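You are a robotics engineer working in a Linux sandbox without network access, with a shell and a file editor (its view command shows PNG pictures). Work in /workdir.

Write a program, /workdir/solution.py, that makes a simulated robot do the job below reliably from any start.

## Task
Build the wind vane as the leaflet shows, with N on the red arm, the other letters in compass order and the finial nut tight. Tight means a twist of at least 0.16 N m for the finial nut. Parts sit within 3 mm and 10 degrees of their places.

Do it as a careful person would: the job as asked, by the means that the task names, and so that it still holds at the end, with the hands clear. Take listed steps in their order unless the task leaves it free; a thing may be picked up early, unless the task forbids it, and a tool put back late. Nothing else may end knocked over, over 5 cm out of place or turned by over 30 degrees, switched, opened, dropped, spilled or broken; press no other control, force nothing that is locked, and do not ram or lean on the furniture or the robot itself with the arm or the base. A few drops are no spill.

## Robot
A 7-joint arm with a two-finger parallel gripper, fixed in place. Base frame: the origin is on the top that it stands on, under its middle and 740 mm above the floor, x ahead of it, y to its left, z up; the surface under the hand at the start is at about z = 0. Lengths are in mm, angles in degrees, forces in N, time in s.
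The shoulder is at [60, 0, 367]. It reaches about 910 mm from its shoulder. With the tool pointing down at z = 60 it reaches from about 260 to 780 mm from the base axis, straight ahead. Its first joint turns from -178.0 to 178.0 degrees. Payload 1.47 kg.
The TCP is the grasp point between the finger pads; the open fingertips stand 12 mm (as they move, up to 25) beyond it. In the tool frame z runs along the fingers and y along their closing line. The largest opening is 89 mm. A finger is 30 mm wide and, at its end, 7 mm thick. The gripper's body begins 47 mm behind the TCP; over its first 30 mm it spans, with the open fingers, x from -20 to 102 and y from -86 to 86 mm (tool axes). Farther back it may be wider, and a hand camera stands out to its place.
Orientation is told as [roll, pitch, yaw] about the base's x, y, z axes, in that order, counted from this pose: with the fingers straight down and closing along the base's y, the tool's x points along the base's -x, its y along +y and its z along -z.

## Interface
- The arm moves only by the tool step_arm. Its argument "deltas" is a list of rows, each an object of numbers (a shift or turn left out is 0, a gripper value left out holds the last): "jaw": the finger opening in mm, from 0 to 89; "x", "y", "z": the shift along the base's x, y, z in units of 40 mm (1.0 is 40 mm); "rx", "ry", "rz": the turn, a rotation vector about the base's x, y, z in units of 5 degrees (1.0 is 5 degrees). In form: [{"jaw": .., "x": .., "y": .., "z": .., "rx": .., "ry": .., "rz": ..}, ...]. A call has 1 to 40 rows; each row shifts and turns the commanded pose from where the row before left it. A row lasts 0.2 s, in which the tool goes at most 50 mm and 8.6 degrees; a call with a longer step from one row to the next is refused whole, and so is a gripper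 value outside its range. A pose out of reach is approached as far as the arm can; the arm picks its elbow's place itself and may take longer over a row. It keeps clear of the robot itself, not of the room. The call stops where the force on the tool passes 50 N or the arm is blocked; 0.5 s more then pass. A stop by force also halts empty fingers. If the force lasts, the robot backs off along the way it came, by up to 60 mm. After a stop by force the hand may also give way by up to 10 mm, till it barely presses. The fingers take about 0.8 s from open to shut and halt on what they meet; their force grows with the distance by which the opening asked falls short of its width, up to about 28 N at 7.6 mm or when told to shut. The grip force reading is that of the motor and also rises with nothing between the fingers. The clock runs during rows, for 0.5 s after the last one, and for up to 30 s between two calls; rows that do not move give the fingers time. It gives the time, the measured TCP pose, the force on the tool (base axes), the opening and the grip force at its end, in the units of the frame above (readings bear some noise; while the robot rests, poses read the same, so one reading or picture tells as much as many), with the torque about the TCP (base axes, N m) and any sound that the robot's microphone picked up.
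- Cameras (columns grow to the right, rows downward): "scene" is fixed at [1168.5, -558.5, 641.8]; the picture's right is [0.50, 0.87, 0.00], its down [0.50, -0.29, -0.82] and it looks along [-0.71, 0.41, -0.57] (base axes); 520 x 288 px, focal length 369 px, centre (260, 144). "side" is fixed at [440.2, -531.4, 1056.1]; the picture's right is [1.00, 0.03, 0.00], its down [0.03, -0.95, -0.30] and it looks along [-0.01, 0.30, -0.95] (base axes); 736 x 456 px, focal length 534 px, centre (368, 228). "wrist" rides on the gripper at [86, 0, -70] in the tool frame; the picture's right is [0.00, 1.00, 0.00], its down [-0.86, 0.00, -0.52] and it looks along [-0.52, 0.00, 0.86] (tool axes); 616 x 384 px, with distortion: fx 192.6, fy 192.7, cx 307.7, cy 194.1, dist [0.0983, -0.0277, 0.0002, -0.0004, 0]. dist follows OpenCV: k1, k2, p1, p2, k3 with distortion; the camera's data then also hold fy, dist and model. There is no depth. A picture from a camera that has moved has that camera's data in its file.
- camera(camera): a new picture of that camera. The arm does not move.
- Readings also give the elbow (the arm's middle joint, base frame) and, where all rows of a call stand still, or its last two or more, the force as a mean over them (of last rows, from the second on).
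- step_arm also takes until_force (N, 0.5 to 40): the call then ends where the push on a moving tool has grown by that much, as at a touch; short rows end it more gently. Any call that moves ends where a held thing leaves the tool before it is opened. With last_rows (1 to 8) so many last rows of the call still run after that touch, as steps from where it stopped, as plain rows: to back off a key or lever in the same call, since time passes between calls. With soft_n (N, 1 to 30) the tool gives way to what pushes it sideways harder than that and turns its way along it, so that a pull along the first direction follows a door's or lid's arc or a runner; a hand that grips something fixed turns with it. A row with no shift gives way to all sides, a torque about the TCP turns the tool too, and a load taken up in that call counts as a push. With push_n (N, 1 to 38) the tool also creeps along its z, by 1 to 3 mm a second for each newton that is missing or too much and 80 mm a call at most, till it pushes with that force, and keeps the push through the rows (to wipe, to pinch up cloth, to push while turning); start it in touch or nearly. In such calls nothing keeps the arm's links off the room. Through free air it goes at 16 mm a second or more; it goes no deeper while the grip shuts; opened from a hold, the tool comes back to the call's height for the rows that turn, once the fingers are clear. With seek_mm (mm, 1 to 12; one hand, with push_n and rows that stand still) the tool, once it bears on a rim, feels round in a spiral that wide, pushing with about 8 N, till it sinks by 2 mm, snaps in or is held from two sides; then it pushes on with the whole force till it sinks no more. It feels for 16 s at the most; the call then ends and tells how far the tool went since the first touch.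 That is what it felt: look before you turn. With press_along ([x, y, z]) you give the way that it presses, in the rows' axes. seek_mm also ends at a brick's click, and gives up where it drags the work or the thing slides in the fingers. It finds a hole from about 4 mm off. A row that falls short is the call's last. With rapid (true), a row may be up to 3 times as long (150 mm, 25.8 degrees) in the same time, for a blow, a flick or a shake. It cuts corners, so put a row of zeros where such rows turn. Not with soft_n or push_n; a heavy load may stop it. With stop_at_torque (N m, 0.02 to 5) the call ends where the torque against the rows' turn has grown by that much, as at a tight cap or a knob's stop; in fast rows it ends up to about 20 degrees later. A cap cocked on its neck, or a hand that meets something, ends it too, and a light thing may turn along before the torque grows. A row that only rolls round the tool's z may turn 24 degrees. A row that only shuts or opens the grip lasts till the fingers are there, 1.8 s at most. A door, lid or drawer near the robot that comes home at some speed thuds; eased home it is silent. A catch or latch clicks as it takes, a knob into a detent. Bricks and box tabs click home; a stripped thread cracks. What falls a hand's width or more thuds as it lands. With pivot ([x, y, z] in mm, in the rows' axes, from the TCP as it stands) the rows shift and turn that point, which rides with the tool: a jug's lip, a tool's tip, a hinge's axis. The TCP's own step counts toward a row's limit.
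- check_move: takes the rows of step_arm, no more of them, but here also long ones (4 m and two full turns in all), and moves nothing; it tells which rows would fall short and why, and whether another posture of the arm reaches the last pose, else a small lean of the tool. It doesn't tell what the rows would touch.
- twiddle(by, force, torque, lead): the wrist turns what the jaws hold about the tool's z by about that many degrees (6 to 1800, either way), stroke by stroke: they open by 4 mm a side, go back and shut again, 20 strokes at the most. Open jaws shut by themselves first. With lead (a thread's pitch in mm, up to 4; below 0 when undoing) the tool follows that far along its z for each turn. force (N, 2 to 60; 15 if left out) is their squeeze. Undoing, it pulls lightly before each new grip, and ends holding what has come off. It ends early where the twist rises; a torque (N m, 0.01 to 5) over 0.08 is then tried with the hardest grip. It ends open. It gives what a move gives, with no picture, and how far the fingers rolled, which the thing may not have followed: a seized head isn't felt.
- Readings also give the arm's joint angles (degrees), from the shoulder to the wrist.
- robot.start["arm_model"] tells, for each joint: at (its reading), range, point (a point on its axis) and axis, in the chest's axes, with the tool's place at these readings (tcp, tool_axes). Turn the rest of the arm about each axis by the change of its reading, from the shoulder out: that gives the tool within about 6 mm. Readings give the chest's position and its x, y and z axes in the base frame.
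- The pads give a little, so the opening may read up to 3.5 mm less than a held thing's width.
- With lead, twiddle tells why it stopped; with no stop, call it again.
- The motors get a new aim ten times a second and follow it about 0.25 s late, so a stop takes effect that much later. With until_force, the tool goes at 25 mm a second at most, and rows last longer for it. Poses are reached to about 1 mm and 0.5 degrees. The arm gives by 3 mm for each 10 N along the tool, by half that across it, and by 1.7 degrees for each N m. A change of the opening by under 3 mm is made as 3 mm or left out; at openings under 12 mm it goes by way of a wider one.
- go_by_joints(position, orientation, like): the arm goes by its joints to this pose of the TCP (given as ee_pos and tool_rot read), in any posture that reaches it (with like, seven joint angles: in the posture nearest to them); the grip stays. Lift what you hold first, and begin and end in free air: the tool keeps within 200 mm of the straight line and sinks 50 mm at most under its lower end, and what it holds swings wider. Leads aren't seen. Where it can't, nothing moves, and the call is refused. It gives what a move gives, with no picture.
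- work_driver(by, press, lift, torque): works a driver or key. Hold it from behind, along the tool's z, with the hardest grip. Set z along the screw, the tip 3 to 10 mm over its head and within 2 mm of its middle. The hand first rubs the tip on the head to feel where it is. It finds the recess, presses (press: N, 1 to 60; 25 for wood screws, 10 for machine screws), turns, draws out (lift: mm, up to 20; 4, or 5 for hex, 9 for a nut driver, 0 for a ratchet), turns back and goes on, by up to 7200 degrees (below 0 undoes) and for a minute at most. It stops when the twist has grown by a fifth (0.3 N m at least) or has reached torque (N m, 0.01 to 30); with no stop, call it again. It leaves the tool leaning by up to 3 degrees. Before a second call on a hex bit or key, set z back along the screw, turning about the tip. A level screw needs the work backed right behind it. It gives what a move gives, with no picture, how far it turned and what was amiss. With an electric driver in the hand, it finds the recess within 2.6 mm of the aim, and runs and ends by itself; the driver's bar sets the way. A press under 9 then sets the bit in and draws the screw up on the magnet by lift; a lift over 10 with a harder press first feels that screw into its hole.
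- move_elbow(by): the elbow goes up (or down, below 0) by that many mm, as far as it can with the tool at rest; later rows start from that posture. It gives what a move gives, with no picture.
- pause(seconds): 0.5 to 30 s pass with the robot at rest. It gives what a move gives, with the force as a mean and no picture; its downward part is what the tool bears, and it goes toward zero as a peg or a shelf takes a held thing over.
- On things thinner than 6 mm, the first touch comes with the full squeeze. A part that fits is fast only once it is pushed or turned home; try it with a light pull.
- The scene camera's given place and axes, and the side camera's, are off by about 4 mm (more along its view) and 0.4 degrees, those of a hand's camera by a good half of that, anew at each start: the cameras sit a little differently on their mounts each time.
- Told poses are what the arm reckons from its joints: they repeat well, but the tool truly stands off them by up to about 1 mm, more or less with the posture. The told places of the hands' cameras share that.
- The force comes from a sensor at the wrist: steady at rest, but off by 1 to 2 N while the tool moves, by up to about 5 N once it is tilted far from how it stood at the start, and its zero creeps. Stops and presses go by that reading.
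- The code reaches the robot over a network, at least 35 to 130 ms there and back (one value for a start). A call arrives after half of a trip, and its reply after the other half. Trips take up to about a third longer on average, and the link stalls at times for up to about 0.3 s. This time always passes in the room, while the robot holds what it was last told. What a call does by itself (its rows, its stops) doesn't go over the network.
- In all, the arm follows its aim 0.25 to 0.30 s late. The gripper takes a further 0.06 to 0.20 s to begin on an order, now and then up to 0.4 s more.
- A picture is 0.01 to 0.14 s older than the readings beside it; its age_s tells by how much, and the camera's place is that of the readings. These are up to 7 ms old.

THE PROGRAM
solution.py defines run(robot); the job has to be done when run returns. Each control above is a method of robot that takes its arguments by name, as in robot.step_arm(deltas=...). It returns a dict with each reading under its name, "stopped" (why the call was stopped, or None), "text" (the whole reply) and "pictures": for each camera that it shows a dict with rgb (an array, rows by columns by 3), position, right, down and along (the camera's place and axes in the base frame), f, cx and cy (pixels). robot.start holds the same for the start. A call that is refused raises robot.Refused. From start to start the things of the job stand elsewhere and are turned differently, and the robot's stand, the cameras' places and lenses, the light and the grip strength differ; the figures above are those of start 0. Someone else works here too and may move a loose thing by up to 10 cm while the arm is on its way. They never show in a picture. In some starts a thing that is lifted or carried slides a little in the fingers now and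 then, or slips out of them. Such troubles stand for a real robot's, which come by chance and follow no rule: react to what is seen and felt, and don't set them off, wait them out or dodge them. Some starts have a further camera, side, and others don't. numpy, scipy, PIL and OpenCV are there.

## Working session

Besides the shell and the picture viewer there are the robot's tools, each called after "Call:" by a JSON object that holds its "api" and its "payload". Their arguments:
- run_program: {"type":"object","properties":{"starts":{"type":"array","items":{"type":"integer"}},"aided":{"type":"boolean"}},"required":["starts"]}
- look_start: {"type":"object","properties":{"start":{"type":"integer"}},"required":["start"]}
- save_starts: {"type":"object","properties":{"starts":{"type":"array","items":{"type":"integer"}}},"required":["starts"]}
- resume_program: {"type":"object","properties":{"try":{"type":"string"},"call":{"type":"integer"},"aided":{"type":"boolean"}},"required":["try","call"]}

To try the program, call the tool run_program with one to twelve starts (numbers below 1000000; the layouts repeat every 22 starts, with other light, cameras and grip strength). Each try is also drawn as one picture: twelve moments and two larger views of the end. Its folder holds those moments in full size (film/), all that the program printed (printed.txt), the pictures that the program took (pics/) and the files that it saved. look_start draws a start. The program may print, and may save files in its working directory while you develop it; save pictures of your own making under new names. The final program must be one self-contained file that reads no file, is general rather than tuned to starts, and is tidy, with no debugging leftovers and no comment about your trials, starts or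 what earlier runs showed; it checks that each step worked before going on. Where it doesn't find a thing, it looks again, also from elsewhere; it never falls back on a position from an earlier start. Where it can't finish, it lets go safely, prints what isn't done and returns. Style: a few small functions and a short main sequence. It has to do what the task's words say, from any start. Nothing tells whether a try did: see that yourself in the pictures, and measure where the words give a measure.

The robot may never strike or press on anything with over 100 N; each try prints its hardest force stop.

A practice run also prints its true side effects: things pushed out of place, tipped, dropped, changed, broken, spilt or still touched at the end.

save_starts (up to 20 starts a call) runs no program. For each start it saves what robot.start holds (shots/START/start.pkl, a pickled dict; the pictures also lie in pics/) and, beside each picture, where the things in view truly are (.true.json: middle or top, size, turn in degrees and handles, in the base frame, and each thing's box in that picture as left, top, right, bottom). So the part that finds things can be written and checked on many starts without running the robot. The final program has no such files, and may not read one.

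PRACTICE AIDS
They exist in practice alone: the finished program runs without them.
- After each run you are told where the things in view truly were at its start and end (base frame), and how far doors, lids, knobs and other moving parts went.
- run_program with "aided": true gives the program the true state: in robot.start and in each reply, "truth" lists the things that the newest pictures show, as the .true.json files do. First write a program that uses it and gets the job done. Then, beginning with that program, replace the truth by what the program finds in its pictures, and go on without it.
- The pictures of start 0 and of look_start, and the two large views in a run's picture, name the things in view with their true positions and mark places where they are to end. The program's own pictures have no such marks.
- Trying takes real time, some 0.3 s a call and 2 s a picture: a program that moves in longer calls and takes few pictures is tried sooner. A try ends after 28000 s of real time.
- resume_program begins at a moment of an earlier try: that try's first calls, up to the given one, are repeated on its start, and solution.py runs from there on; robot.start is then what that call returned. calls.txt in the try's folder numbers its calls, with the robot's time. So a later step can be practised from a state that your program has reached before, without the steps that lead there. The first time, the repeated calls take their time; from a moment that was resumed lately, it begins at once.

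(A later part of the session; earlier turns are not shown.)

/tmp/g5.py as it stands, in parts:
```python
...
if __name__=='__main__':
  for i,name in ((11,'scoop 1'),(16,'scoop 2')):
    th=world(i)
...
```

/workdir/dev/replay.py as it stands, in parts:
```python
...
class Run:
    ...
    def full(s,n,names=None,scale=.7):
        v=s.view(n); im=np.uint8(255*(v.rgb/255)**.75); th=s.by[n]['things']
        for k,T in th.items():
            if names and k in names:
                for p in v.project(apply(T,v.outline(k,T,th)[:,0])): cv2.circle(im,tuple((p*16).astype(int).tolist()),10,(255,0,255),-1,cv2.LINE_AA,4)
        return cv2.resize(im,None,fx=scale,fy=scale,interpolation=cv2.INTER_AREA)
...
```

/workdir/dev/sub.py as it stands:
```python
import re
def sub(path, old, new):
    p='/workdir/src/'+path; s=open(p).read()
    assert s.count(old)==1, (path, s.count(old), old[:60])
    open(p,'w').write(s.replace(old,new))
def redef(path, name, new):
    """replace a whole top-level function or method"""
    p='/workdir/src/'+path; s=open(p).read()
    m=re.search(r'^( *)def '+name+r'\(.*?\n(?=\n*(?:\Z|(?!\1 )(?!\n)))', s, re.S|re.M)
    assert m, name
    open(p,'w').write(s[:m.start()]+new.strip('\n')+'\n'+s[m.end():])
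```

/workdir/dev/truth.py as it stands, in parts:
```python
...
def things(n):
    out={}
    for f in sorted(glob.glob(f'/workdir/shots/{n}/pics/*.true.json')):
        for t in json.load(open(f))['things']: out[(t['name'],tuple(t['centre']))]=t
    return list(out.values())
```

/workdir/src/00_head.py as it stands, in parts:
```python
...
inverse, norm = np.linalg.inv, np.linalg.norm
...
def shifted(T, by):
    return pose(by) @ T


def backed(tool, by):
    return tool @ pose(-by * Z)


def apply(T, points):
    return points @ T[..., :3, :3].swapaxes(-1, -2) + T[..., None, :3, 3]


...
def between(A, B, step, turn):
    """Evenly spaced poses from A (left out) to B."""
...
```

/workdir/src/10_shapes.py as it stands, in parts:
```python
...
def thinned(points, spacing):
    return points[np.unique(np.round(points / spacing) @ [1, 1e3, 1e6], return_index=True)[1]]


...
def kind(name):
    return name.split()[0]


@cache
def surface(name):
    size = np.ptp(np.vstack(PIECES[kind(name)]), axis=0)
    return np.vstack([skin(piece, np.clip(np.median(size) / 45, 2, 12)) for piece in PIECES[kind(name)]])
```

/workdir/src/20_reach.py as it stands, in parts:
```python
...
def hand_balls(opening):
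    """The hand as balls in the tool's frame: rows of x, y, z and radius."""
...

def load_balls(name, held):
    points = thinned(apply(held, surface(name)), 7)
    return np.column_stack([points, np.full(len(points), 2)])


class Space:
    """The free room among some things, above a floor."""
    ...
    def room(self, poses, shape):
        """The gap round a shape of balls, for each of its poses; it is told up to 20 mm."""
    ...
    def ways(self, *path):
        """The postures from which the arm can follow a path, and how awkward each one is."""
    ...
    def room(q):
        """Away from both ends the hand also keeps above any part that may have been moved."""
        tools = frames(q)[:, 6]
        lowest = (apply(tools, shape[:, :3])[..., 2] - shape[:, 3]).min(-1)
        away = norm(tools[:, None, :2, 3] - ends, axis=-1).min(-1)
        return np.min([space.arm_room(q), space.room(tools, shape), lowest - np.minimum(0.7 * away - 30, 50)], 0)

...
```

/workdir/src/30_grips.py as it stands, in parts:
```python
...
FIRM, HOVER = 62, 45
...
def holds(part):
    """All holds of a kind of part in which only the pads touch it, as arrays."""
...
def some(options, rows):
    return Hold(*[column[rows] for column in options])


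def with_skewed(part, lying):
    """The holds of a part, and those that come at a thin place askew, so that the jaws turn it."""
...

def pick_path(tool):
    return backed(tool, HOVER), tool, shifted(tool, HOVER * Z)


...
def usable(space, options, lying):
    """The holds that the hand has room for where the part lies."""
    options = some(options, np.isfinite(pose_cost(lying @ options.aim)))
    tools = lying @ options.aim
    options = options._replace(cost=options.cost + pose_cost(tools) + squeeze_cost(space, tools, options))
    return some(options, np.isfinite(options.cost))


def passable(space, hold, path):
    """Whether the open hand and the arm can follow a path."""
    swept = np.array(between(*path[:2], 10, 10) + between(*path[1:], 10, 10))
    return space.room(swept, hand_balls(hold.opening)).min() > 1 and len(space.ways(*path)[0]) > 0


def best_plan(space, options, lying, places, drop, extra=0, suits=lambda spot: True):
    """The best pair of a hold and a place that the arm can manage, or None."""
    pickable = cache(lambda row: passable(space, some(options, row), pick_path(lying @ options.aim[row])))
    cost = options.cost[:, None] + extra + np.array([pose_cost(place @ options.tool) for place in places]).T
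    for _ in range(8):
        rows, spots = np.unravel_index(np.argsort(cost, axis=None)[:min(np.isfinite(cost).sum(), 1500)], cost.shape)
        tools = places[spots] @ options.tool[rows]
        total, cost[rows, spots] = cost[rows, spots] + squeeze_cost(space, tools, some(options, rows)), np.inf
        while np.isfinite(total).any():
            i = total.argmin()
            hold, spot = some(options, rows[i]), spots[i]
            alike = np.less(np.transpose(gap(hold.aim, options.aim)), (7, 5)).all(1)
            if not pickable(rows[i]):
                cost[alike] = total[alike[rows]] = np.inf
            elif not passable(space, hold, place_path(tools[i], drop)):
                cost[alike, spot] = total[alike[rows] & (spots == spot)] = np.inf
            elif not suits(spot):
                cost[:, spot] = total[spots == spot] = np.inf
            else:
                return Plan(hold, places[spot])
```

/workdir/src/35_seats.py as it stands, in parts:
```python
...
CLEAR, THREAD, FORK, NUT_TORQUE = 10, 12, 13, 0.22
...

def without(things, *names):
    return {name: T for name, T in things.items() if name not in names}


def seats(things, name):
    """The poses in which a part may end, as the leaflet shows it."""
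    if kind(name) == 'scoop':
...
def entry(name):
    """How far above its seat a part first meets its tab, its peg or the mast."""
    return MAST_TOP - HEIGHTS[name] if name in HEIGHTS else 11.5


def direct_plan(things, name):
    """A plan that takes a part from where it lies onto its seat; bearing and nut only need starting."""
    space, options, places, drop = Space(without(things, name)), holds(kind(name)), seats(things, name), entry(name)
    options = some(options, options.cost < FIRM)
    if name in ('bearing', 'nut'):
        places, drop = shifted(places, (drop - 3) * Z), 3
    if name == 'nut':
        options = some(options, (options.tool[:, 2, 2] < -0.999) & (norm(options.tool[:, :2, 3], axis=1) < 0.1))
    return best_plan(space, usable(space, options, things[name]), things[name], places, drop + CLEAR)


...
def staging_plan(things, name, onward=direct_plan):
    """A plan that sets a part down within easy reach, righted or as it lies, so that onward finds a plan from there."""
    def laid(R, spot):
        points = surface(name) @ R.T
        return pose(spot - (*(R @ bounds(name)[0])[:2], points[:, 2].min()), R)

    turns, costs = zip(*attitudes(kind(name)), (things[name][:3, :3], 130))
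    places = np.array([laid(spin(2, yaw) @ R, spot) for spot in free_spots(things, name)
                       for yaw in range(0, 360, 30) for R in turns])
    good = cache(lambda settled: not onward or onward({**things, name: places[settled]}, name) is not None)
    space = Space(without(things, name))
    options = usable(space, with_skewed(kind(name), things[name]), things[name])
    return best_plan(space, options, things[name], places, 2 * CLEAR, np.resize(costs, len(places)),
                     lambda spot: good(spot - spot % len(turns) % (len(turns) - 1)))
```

View /tmp/a.png

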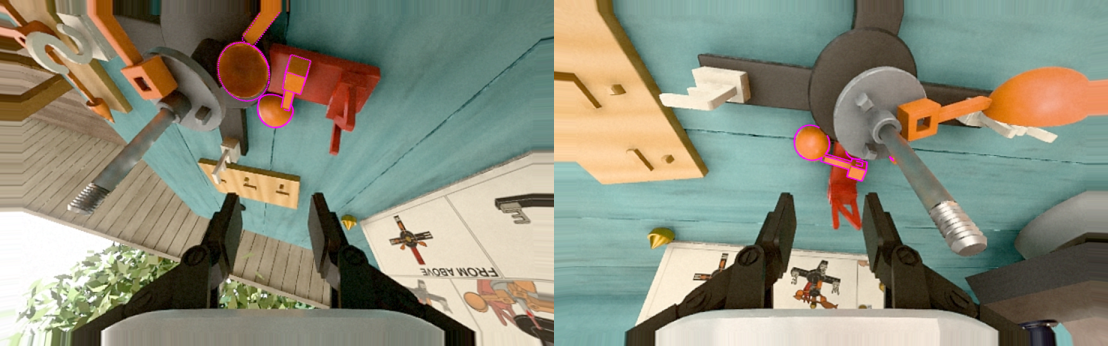

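```bash
cd /workdir && awk '$1>=585 && $1<=900' runs/025_start18/log.txt | cut -c1-175 | head -130
```

```text
  586   slide_on hub Plan(Hold(w54 c24 skew0) lean 30 at [434.5 202.   60.9] up [ 0. -0.  1.])
  586    carry hub Plan(Hold(w54 c24 skew0) lean 30 at [434.5 202.   60.9] up [ 0. -0.  1.]) 96
  590    fit hub [59] share 0.54 moved [ 0.4  0.4 -0.9] [0.3 0.4 0.1] err[ 0.6  0.7 -1. ][ 0. -0.]
  590    fit hub [59] share 0.54 moved [0.5 0.3 2.9] [0.3 0.3 0.1] err[ 0.6  0.7 -1.2][ 0. -0.]
  590    fit hub [59] share 0.53 moved [1.  0.2 1. ] [ -2.6 -10.5  -0.1] err[ 0.8  0.6 -1.2][ 1. -0.]
  590    fit hub [59] share 0.53 moved [ 0.4  0.3 -3.1] [ 3.4 11.7  0.2] err[ 0.5  0.7 -1. ][ 0. -0.]
  590    fit hub [59] share 0.53 moved [0.5 0.3 6.7] [0.4 0.2 0.1] err[ 0.7  0.6 -1.4][ 0. -0.]
  590    fit hub [59] share 0.33 moved [ 1.7  0.1 -1.4] [-1.6 -4.9  0.5] err[ 0.4  0.8 -5.8][19.  2.]
  590    fit hub [59] share 0.29 moved [-0.4  0.3 -0.7] [2.1 6.4 0.4] err[-0.8  0.8  3.7][19.  1.]
  590    fit cross [59] share 0.65 moved [0.2 0.1 0.1] [-0.   0.   0.5] err[-0.4  1.1  1. ][-0. -0.  0.]
  592    lower
  593     . 0.0 [433.3 202.7 180. ] F [-0.7  1.2  1. ] 54.0
  594     . [-0.4 -0.3 -2.3] [432.4 202.5 177.7] F [-0.8  1.2  0.9] 54.0
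  596     . [ 0.2 -0.2 -1. ] [432.2 202.4 176.5] F [-0.9  1.3  0.9] 54.0
  597     . [ 0.4 -0.1 -1. ] [433.2 201.4 175.2] F [-0.9  1.2  0.6] 54.0
  598     . [-0.  0. -1.] [433.4 201.7 174.1] F [-1.   1.1  0.7] 54.0
  600     . [-0. -0. -1.] [433.4 201.5 172.9] F [-0.9  1.3  0.6] 54.0
  601     . [-0.   0.  -7.2] [432.9 201.6 166.3] F [-1.1  0.9  1.2] 54.0
  603     . [-0.1 -0.  -1. ] [433.1 201.6 165. ] F [-0.9  0.9  1.1] 54.0
  604     . [-0. -0. -1.] [433.  201.6 164.1] F [-1.2  0.9  0.8] 54.0
  606     . [-0.1 -0.  -1. ] [433.1 201.7 163.1] F [-1.1  1.2  0.8] 54.0
  607     . [-0.1  0.  -1. ] [433.2 201.8 162. ] F [-1.2  0.8  0.5] 54.0
  608     . [-0.1 -0.1 -1. ] [433.1 201.6 160.7] F [-0.9  1.1  0.4] 54.0
  610     . [-0. -0. -8.] [433.3 201.7 153.3] F [-1.   1.2  0.8] 54.0
  611     . [-0.  0. -8.] [433.5 201.7 145.4] F [-0.9  1.2  0.8] 54.0
  612     . [-0.  0. -8.] [433.4 201.8 137.3] F [-1.2  1.1  0.6] 54.0
  614     . [-0.1 -0.  -8. ] [433.3 201.6 129.2] F [-1.   0.9  0.8] 54.0
  615     . [-0. -0. -8.] [433.2 201.5 121.1] F [-0.8  0.9  0.7] 54.0
  617     . [-0. -0. -8.] [433.3 201.7 113.4] F [-1.2  0.7  1.1] 54.0
  618     . [-0.1 -0.1 -8. ] [433.4 201.5 105.3] F [-0.9  1.   0.5] 54.0
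  620     . [-0. -0. -8.] [433.2 201.6  97.1] F [-0.4  1.1  0.7] 54.0
  621     . [ 0.  -0.  -5.4] [433.4 202.   94.7] F [-3.6 -0.5  8.3] 54.0
  624     . circle 0.9 [434.4 201.8  94. ] F [-0.2  1.1  2. ] 54.0
  626     . [ 0.1 -0.  -2.3] [435.  201.2  93.4] F [ 2.3 -1.  12.5] 54.0
  629     . circle 0.9 [435.4 200.9  92.9] F [ 4.  -2.4 19. ] 54.0
  633     . circle 1.4 [435.3 201.4  92.8] F [ 3.1 -0.8 12. ] 53.6
  636     . circle 1.9 [435.  201.3  92.8] F [ 2.6 -1.8 11.2] 53.6
  639     . circle 2.4 [435.  201.2  92.3] F [ 0.3 -1.2  6.4] 53.6
  643     . circle 2.9 [434.1 201.3  91.8] F [ 1.2 -0.5  9.1] 53.2
  643    -> lower True 0s
  643    release hub Hold(w54 c24 skew0)
  647    confirm hub
  656     -> look views[60, 61] 1s
  656     fit cross [60, 61] share 0.62 moved [-4.1 -0.2  0. ] [-0.   0.1 -0.3] err[-0.4 -0.1  1. ][-0. -0.  0.]
  656     fit hub [60, 61] share 0.56 moved [ 0.2 -0.3 -0.5] [0.1 0.2 8.2] err[-0.2  0.6  0.5][ 0. -1.]
  656     fit hub [60, 61] share 0.56 moved [ 0. -0. -0.] [0.3 0.6 0.3] err[-0.2  0.6  0.5][ 1. -0.]
  656  advance scoop 1
  656   inspect scoop 1
  675    -> look views[62, 63, 64] 3s
  675    -> search scoop 0.86 err[ 0.5  1.2 -0.5][-1. -2.  0.] scoop 0.82 err[ 0.5  1.3 -0.4][-3. -1. -0.] scoop 0.52 err[6.4 9.3 6.3][143. -68. -22.] 1s
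  675    lose scoop 1
  675   direct_plan scoop 1
  675   -> direct_plan Plan(Hold(w36 c34 skew0) lean 60 at [414.3 194.4  68.6] up [ 0. -0.  1.]) 4s
  675   pick scoop 1 Hold(w36 c34 skew0)
  683    fit scoop 1 [65] share 0.70 moved [ 0.1 -0.1 -0.7] [ 0.2  1.6 -0.2] err[ 0.6  1.  -1.2][-1. -0. -0.]
  688    shut 34.8 F [-0.5  0.4  1.3] lean 29
  689   slide_on scoop 1 Plan(Hold(w36 c34 skew0) lean 60 at [414.3 194.4  68.6] up [ 0. -0.  1.])
  689    carry scoop 1 Plan(Hold(w36 c34 skew0) lean 60 at [414.3 194.4  68.6] up [ 0. -0.  1.]) 21.5
  696    fit scoop 1 [66] share 0.60 moved [ 0.3 -1.4  0.4] [-0.6 -0.2  0.2] err[ 0.5 -1.1  0.6][ 0.  0. -0.]
  696    fit cross [66] share 0.60 moved [ 0.9 -0.4 -0.8] [0.1 0.1 0.1] err[ 0.5 -0.4  0.2][-0. -0.  0.]
  696    fit hub [66] share 0.49 moved [ 0.1 -0.1  0.5] [-0.1 -0.3  2. ] err[0.8 0.1 0.2][1. 2.]
  698    lower
  698     . 0.0 [357.8 194.4 102.9] F [-1.2  1.2  0.9] 34.8
  700     . [-0.1  0.8 -1.7] [357.6 195.6 100.4] F [-0.9  0.8  1.2] 34.8
  701     . [ 0.  -0.1 -1. ] [357.7 195.6  99.7] F [-0.9  0.6  1.2] 34.8
  703     . [-0.  -0.1 -1. ] [357.5 195.8  98.6] F [-1.   0.7  1.2] 34.8
  704     . [ 0.  -0.1 -1. ] [357.5 195.7  97.4] F [-1.   0.6  1.4] 34.8
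  706     . [ 0.  -0.1 -1. ] [357.4 195.7  97.4] F [-1.   0.6  1.4] 34.8
  707     . [ 0.  -0.1 -1. ] [357.3 195.5  96.4] F [-1.   0.7  1.2] 34.8
  708     . [ 0.  -0.1 -6.7] [357.6 195.7  89.3] F [-0.8  1.   1. ] 34.8
  710     . [ 0.1 -0.  -1. ] [357.5 195.3  88.2] F [-0.6  0.8  1.1] 34.8
  711     . [ 0.1 -0.1 -1. ] [357.6 195.3  87.7] F [-0.7  0.7  3.2] 34.8
  711    -> lower True 0s
  711    release scoop 1 Hold(w36 c34 skew0)
  715    confirm scoop 1
  721     -> look views[67, 68] 1s
  721     fit cross [67, 68] share 0.65 moved [-0.6  0.5  0.3] [-0.   0.  -0.1] err[-0.1  0.1  0.6][-0. -0.  0.]
  721     fit hub [67, 68] share 0.57 moved [-0.7  0.2 -0.5] [-0.1 -0.  -1.9] err[0.6 0.8 0.1][ 1. -0.]
  721     fit scoop 1 [67, 68] share 0.65 moved [-0.1 -0.5 -2.4] [ 1.5 -4.4  1.1] err[ 0.7 -0.5  0.2][ 2. -4.  1.]
  721  advance scoop 2
  721   inspect scoop 2
  741    -> look views[69, 70, 71] 2s
  741    -> search scoop 0.81 err[ 0.6  0.1 -1. ][-1.  2. -0.] scoop 0.80 err[ 0.6  0.1 -0.9][-1.  2. -0.] scoop 0.80 err[ 0.5  0.1 -0.8][ 0.  3. -0.] 1s
  741    lose scoop 2
  741   direct_plan scoop 2
  741   -> direct_plan Plan(Hold(w36 c40 skew0) lean 72 at [432.5 219.7  68.2] up [0. 0. 1.]) 0s
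  741   pick scoop 2 Hold(w36 c40 skew0)
  750    fit scoop 2 [72] share 0.64 moved [-0.8 -0.2  0.3] [ 0.  -0.6  0.6] err[-0.2 -0.1 -0.7][-1.  1.  0.]
  754    shut 34.4 F [-1.1  0.6  1.4] lean 43
  756   slide_on scoop 2 Plan(Hold(w36 c40 skew0) lean 72 at [432.5 219.7  68.2] up [0. 0. 1.])
  756    carry scoop 2 Plan(Hold(w36 c40 skew0) lean 72 at [432.5 219.7  68.2] up [0. 0. 1.]) 21.5
  762    fit scoop 2 [73] share 0.58 moved [-2.3  0.2 -0.1] [0.1 0.5 0.8] err[-3.  -0.5 -0.9][0. 1. 2.]
  762    fit scoop 2 [73] share 0.42 moved [ 0.2 -0.2  1.8] [ 2.2 -1.8 -1.1] err[-0.5 -1.  -3. ][ 2. -1. -0.]
  762    fit scoop 2 [73] share 0.60 moved [ 1.6 -1.9  1. ] [0.1 2.1 3.3] err[-3.8  0.9 -1.5][-0. -3. -6.]
  762    fit cross [73] share 0.46 moved [-0.5 -0.9 -0.9] [-0.1  0.   0.1] err[-0.6 -0.9 -0.3][-0. -0.  0.]
  762    fit hub [73] share 0.00 moved [0. 0. 0.] [0. 0. 0.] err[ 0.1 -0.1 -0.8][ 0. -0.]
  763    lower
  764     . 0.0 [464.8 266.5 102.2] F [-1.1  0.6  0.9] 34.4
  766     . [-0.5 -0.  -2. ] [465.  266.3 100. ] F [-0.7  0.8  0.7] 34.4
  767     . [-0.6  0.1 -1. ] [463.7 266.1  98.7] F [-0.9  0.9  0.8] 34.4
  768     . [ 0.3  0.3 -1. ] [463.7 267.2  97.7] F [-0.8  0.9  0.9] 34.4
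  770     . [ 0.  0. -1.] [463.5 267.1  96.8] F [-1.1  1.1  0.8] 34.4
  771     . [ 0.   0.1 -1. ] [463.5 267.2  95.9] F [-0.6  1.2  1.1] 34.4
  773     . [ 0.1  0.1 -1. ] [463.6 267.5  95.1] F [-0.4  2.   2.4] 34.4
  774     . [ 0.1  0.2 -6.4] [464.5 268.1  90.3] F [-1.   3.2  5.9] 33.2
  778     . circle 0.9 [464.8 267.9  90.1] F [0.2 3.2 4.8] 33.2
  781     . circle 1.4 [464.9 267.9  90. ] F [-1.2  2.9  4.3] 33.2
  784     . circle 1.9 [465.3 267.4  89.6] F [0.1 2.2 4.4] 33.2
  788     . circle 2.4 [465.4 267.6  89.3] F [0.1 1.6 3.8] 33.2
  791     . circle 2.9 [464.5 267.4  89.3] F [0.  1.4 2. ] 33.2
  792     . [ 0.2  0.1 -1. ] [464.4 267.7  89.1] F [-0.2  1.4  3.2] 33.2
  794     . [ 0.1  0.1 -1. ] [464.6 267.9  88.8] F [-0.1  1.   5.3] 33.2
  794    -> lower True 0s
  794    release scoop 2 Hold(w36 c40 skew0)
  798    confirm scoop 2
  808     -> look views[74, 75] 1s
  808     fit cross [74, 75] share 0.56 moved [0.6 0.8 0.4] [ 0.1 -0.1  0. ] err[ 0.  -0.1  0. ][-0. -0.  0.]
  808     fit hub [74, 75] share 0.55 moved [ 0.2 -0.1  0.6] [-0.   0.1 -1.3] err[-0.   0.6  0.2][  0. -15.]
  808     fit scoop 2 [74, 75] share 0.18 moved [ 1.1 -0.1 -2.2] [ 0.3 -1.5 -0.7] err[  2.3  -0.8 -24.6][ 1. -1. -1.]
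  808     lose scoop 2
  808    !! confirm it does not sit on its seat
  808   !! slide_on it does not sit on its seat
  808   lose scoop 2
  808  !! advance it does not sit on its seat
  808  advance scoop 2
  808   inspect scoop 2
  808    find_again scoop 2
  822     -> look views[76, 77, 78] 1s
  822     -> search scoop 0.62 err[ 0.4  0.  -0.5][ 0.  1. -1.] scoop 0.58 err[ 0.5 -0.5  1.3][-2. -1. -1.] scoop 0.52 err[-8.  -0.6 15.6][  4. -33.  -0.] 1s
  822     discovered scoop 2 err[ 0.4  0.  -0.5][ 0.  1. -1.] |
```

```bash
cd /workdir && python - <<'EOF'
import sys; sys.path.insert(0,'dev')
from sub import *
# ---- grips
redef('30_grips.py','pick_path','''
def passable(space, hold, path):
    """Whether the open hand and the arm can follow a path."""
    swept = np.array([tool for A, B in zip(path, path[1:]) for tool in between(A, B, 10, 10)])
    return space.room(swept, hand_balls(hold.opening)).min() > 1 and len(space.ways(*path)[0]) > 0


def pick_path(space, name, hold, lying):
    """The way to a hold and on with the part: straight up, or else back from under something. None without one."""
    tool, load = lying @ hold.aim, load_balls(name, inverse(hold.aim))
    lifted = shifted(tool, 14 * Z)
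    ends = sorted([shifted(tool, HOVER * Z), backed(lifted, HOVER)],
                  key=lambda end: -min(space.room(np.array(between(lifted, end, 8, 8)), load).min(), 0))
    paths = [(backed(tool, HOVER), tool, lifted, end) for end in ends]
    return next((path for path in paths if passable(space, hold, path)), None)
''')
s=open('src/30_grips.py').read()
old=s[s.rindex('def passable'):s.index('def best_plan')]
s=s[:s.rindex('def passable')]+s[s.index('def best_plan'):]
open('src/30_grips.py','w').write(s)
sub('30_grips.py','def best_plan(space, options, lying, places, drop, extra=0, suits=lambda spot: True):','def best_plan(things, name, options, places, drop, extra=0, suits=lambda spot: True):')
sub('30_grips.py','''    pickable = cache(lambda row: passable(space, some(options, row), pick_path(lying @ options.aim[row])))
''','''    space = Space(without(things, name))
    options = usable(space, options, things[name])
    pickable = cache(lambda row: pick_path(space, name, some(options, row), things[name]))
''')
sub('35_seats.py','''    space, options, places, drop = Space(without(things, name)), holds(kind(name)), seats(things, name), entry(name)
''','''    options, places, drop = holds(kind(name)), seats(things, name), entry(name)
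''')
sub('35_seats.py','return best_plan(space, usable(space, options, things[name]), things[name], places, drop + CLEAR)','return best_plan(things, name, options, places, drop + CLEAR)')
sub('35_seats.py','''    space = Space(without(things, name))
    options = usable(space, with_skewed(kind(name), things[name]), things[name])
    return best_plan(space, options, things[name], places, 2 * CLEAR, np.resize(costs, len(places)),
                     lambda spot: good(spot - spot % len(turns) % (len(turns) - 1)))''','''    return best_plan(things, name, with_skewed(kind(name), things[name]), places, 2 * CLEAR,
                     np.resize(costs, len(places)), lambda spot: good(spot - spot % len(turns) % (len(turns) - 1)))''')
sub('35_seats.py','''def without(things, *names):
    return {name: T for name, T in things.items() if name not in names}


''','')
sub('10_shapes.py','''@cache
def surface(name):''','''def without(things, *names):
    return {name: T for name, T in things.items() if name not in names}


@cache
def surface(name):''')
sub('20_reach.py','''def load_balls(name, held):
    points = thinned(apply(held, surface(name)), 7)
    return np.column_stack([points, np.full(len(points), 2)])''','''def load_balls(name, held):
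    points = thinned(apply(held, surface(name)), 7)
    return np.column_stack([points, np.full(len(points), 2)])''')
EOF
export OMP_NUM_THREADS=1; sed -i "s/for i,name in ((11,'scoop 1'),(16,'scoop 2')):/for i,name in ():/" /tmp/g5.py; python /tmp/g5.py
```

```text
scoop 2 ['N', 'E', 'W', 'S', 'bearing', 'hub', 'scoop 1']
scoop 3 [[  0.7   0.3   0.6 -54.4]
 [ -0.6  -0.2   0.8  44.7]
 [  0.3  -0.9   0.1   9.1]
 [  0.    0.    0.    1. ]]
   stage direct_plan w14 c36 lean 50/30 [414.28 -42.57  12.09] [ 0. -1.  0.] 3s
   direct w36 lean 30/60
```

```bash
cd /workdir && grep -h -A3 -i "twiddle" runs/021_start{5,12,18}/log.txt | cut -c1-420 | head -50
```

```text
twiddle        t=321 [-0.   -0.36  7.  ] F [-0.7  0.2 -0.3] w 42.3 
clock: 320.7
ee_pos: [549.2, -134.3, 170.1]
tool_rot: [-0.4, -0.3, 29.8]
--
twiddle        t=382 [0.8  0.04 3.4 ] F [-0.5  0.2 -0.1] w 42.3 
clock: 381.9
ee_pos: [550.0, -133.9, 166.5]
tool_rot: [-0.9, -0.1, -30.7]
--
twiddle        t=451 [ 0.6  -0.26  0.4 ] F [-0.8  0.1 -0.5] w 42.8 the twist at the wrist rose to the torque asked for
clock: 451.1
ee_pos: [549.8, -134.2, 163.5]
tool_rot: [0.4, 0.6, 74.4]
--
twiddle        t=463 [ 0.6  -0.06  0.3 ] F [-0.7  0.3 -0.2] w 42.1 the twist at the wrist rose to the torque asked for
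clock: 463.0
ee_pos: [549.8, -134.0, 163.4]
tool_rot: [0.3, 0.6, 71.5]
```

```bash
cd /workdir && grep -h -A16 -i "twiddle " runs/021_start12/log.txt | cut -c1-520 | sed -n 34,75p
```

```text
clock: 451.1
ee_pos: [549.8, -134.2, 163.5]
tool_rot: [0.4, 0.6, 74.4]
wrist_force: [-0.8, 0.1, -0.5]
mean force: [-0.74, 0.14, -0.41]
moment: [-0.02, -0.13, 0.0]
gripper_width: 42.8
gripper_force: 0.1
joint angles: [10.4, 23.2, -26.6, 118.6, 14.4, 41.7, 80.4]
elbow: [219.9, 5.9, 617.9]
chest position: [0.0, 0.0, 367.1]
chest axes: [[1.0, 0.0, 0.0], [0.0, 1.0, 0.0], [0.0, 0.0, 1.0]]
fingers rolled: 849.0
strokes: 7
stopped: the twist at the wrist rose to the torque asked for
   true [([549.0, -134.0, 148.0], -61.0, 0), ([549.0, -134.0, 73.0], -180.0, 0)]
twiddle        t=463 [ 0.6  -0.06  0.3 ] F [-0.7  0.3 -0.2] w 42.1 the twist at the wrist rose to the torque asked for
clock: 463.0
ee_pos: [549.8, -134.0, 163.4]
tool_rot: [0.3, 0.6, 71.5]
wrist_force: [-0.7, 0.3, -0.2]
mean force: [-0.64, 0.24, -0.29]
moment: [-0.05, -0.12, 0.01]
gripper_width: 42.1
gripper_force: 0.2
joint angles: [10.8, 23.3, -27.0, 118.7, 14.7, 41.7, 83.0]
elbow: [219.9, 5.9, 617.9]
chest position: [0.0, 0.0, 367.1]
chest axes: [[1.0, 0.0, 0.0], [0.0, 1.0, 0.0], [0.0, 0.0, 1.0]]
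fingers rolled: 1.0
strokes: 2
stopped: the twist at the wrist rose to the torque asked for
   true [([549.0, -134.0, 148.0], -63.0, 0), ([549.0, -134.0, 73.0], -180.0, 0)]
```

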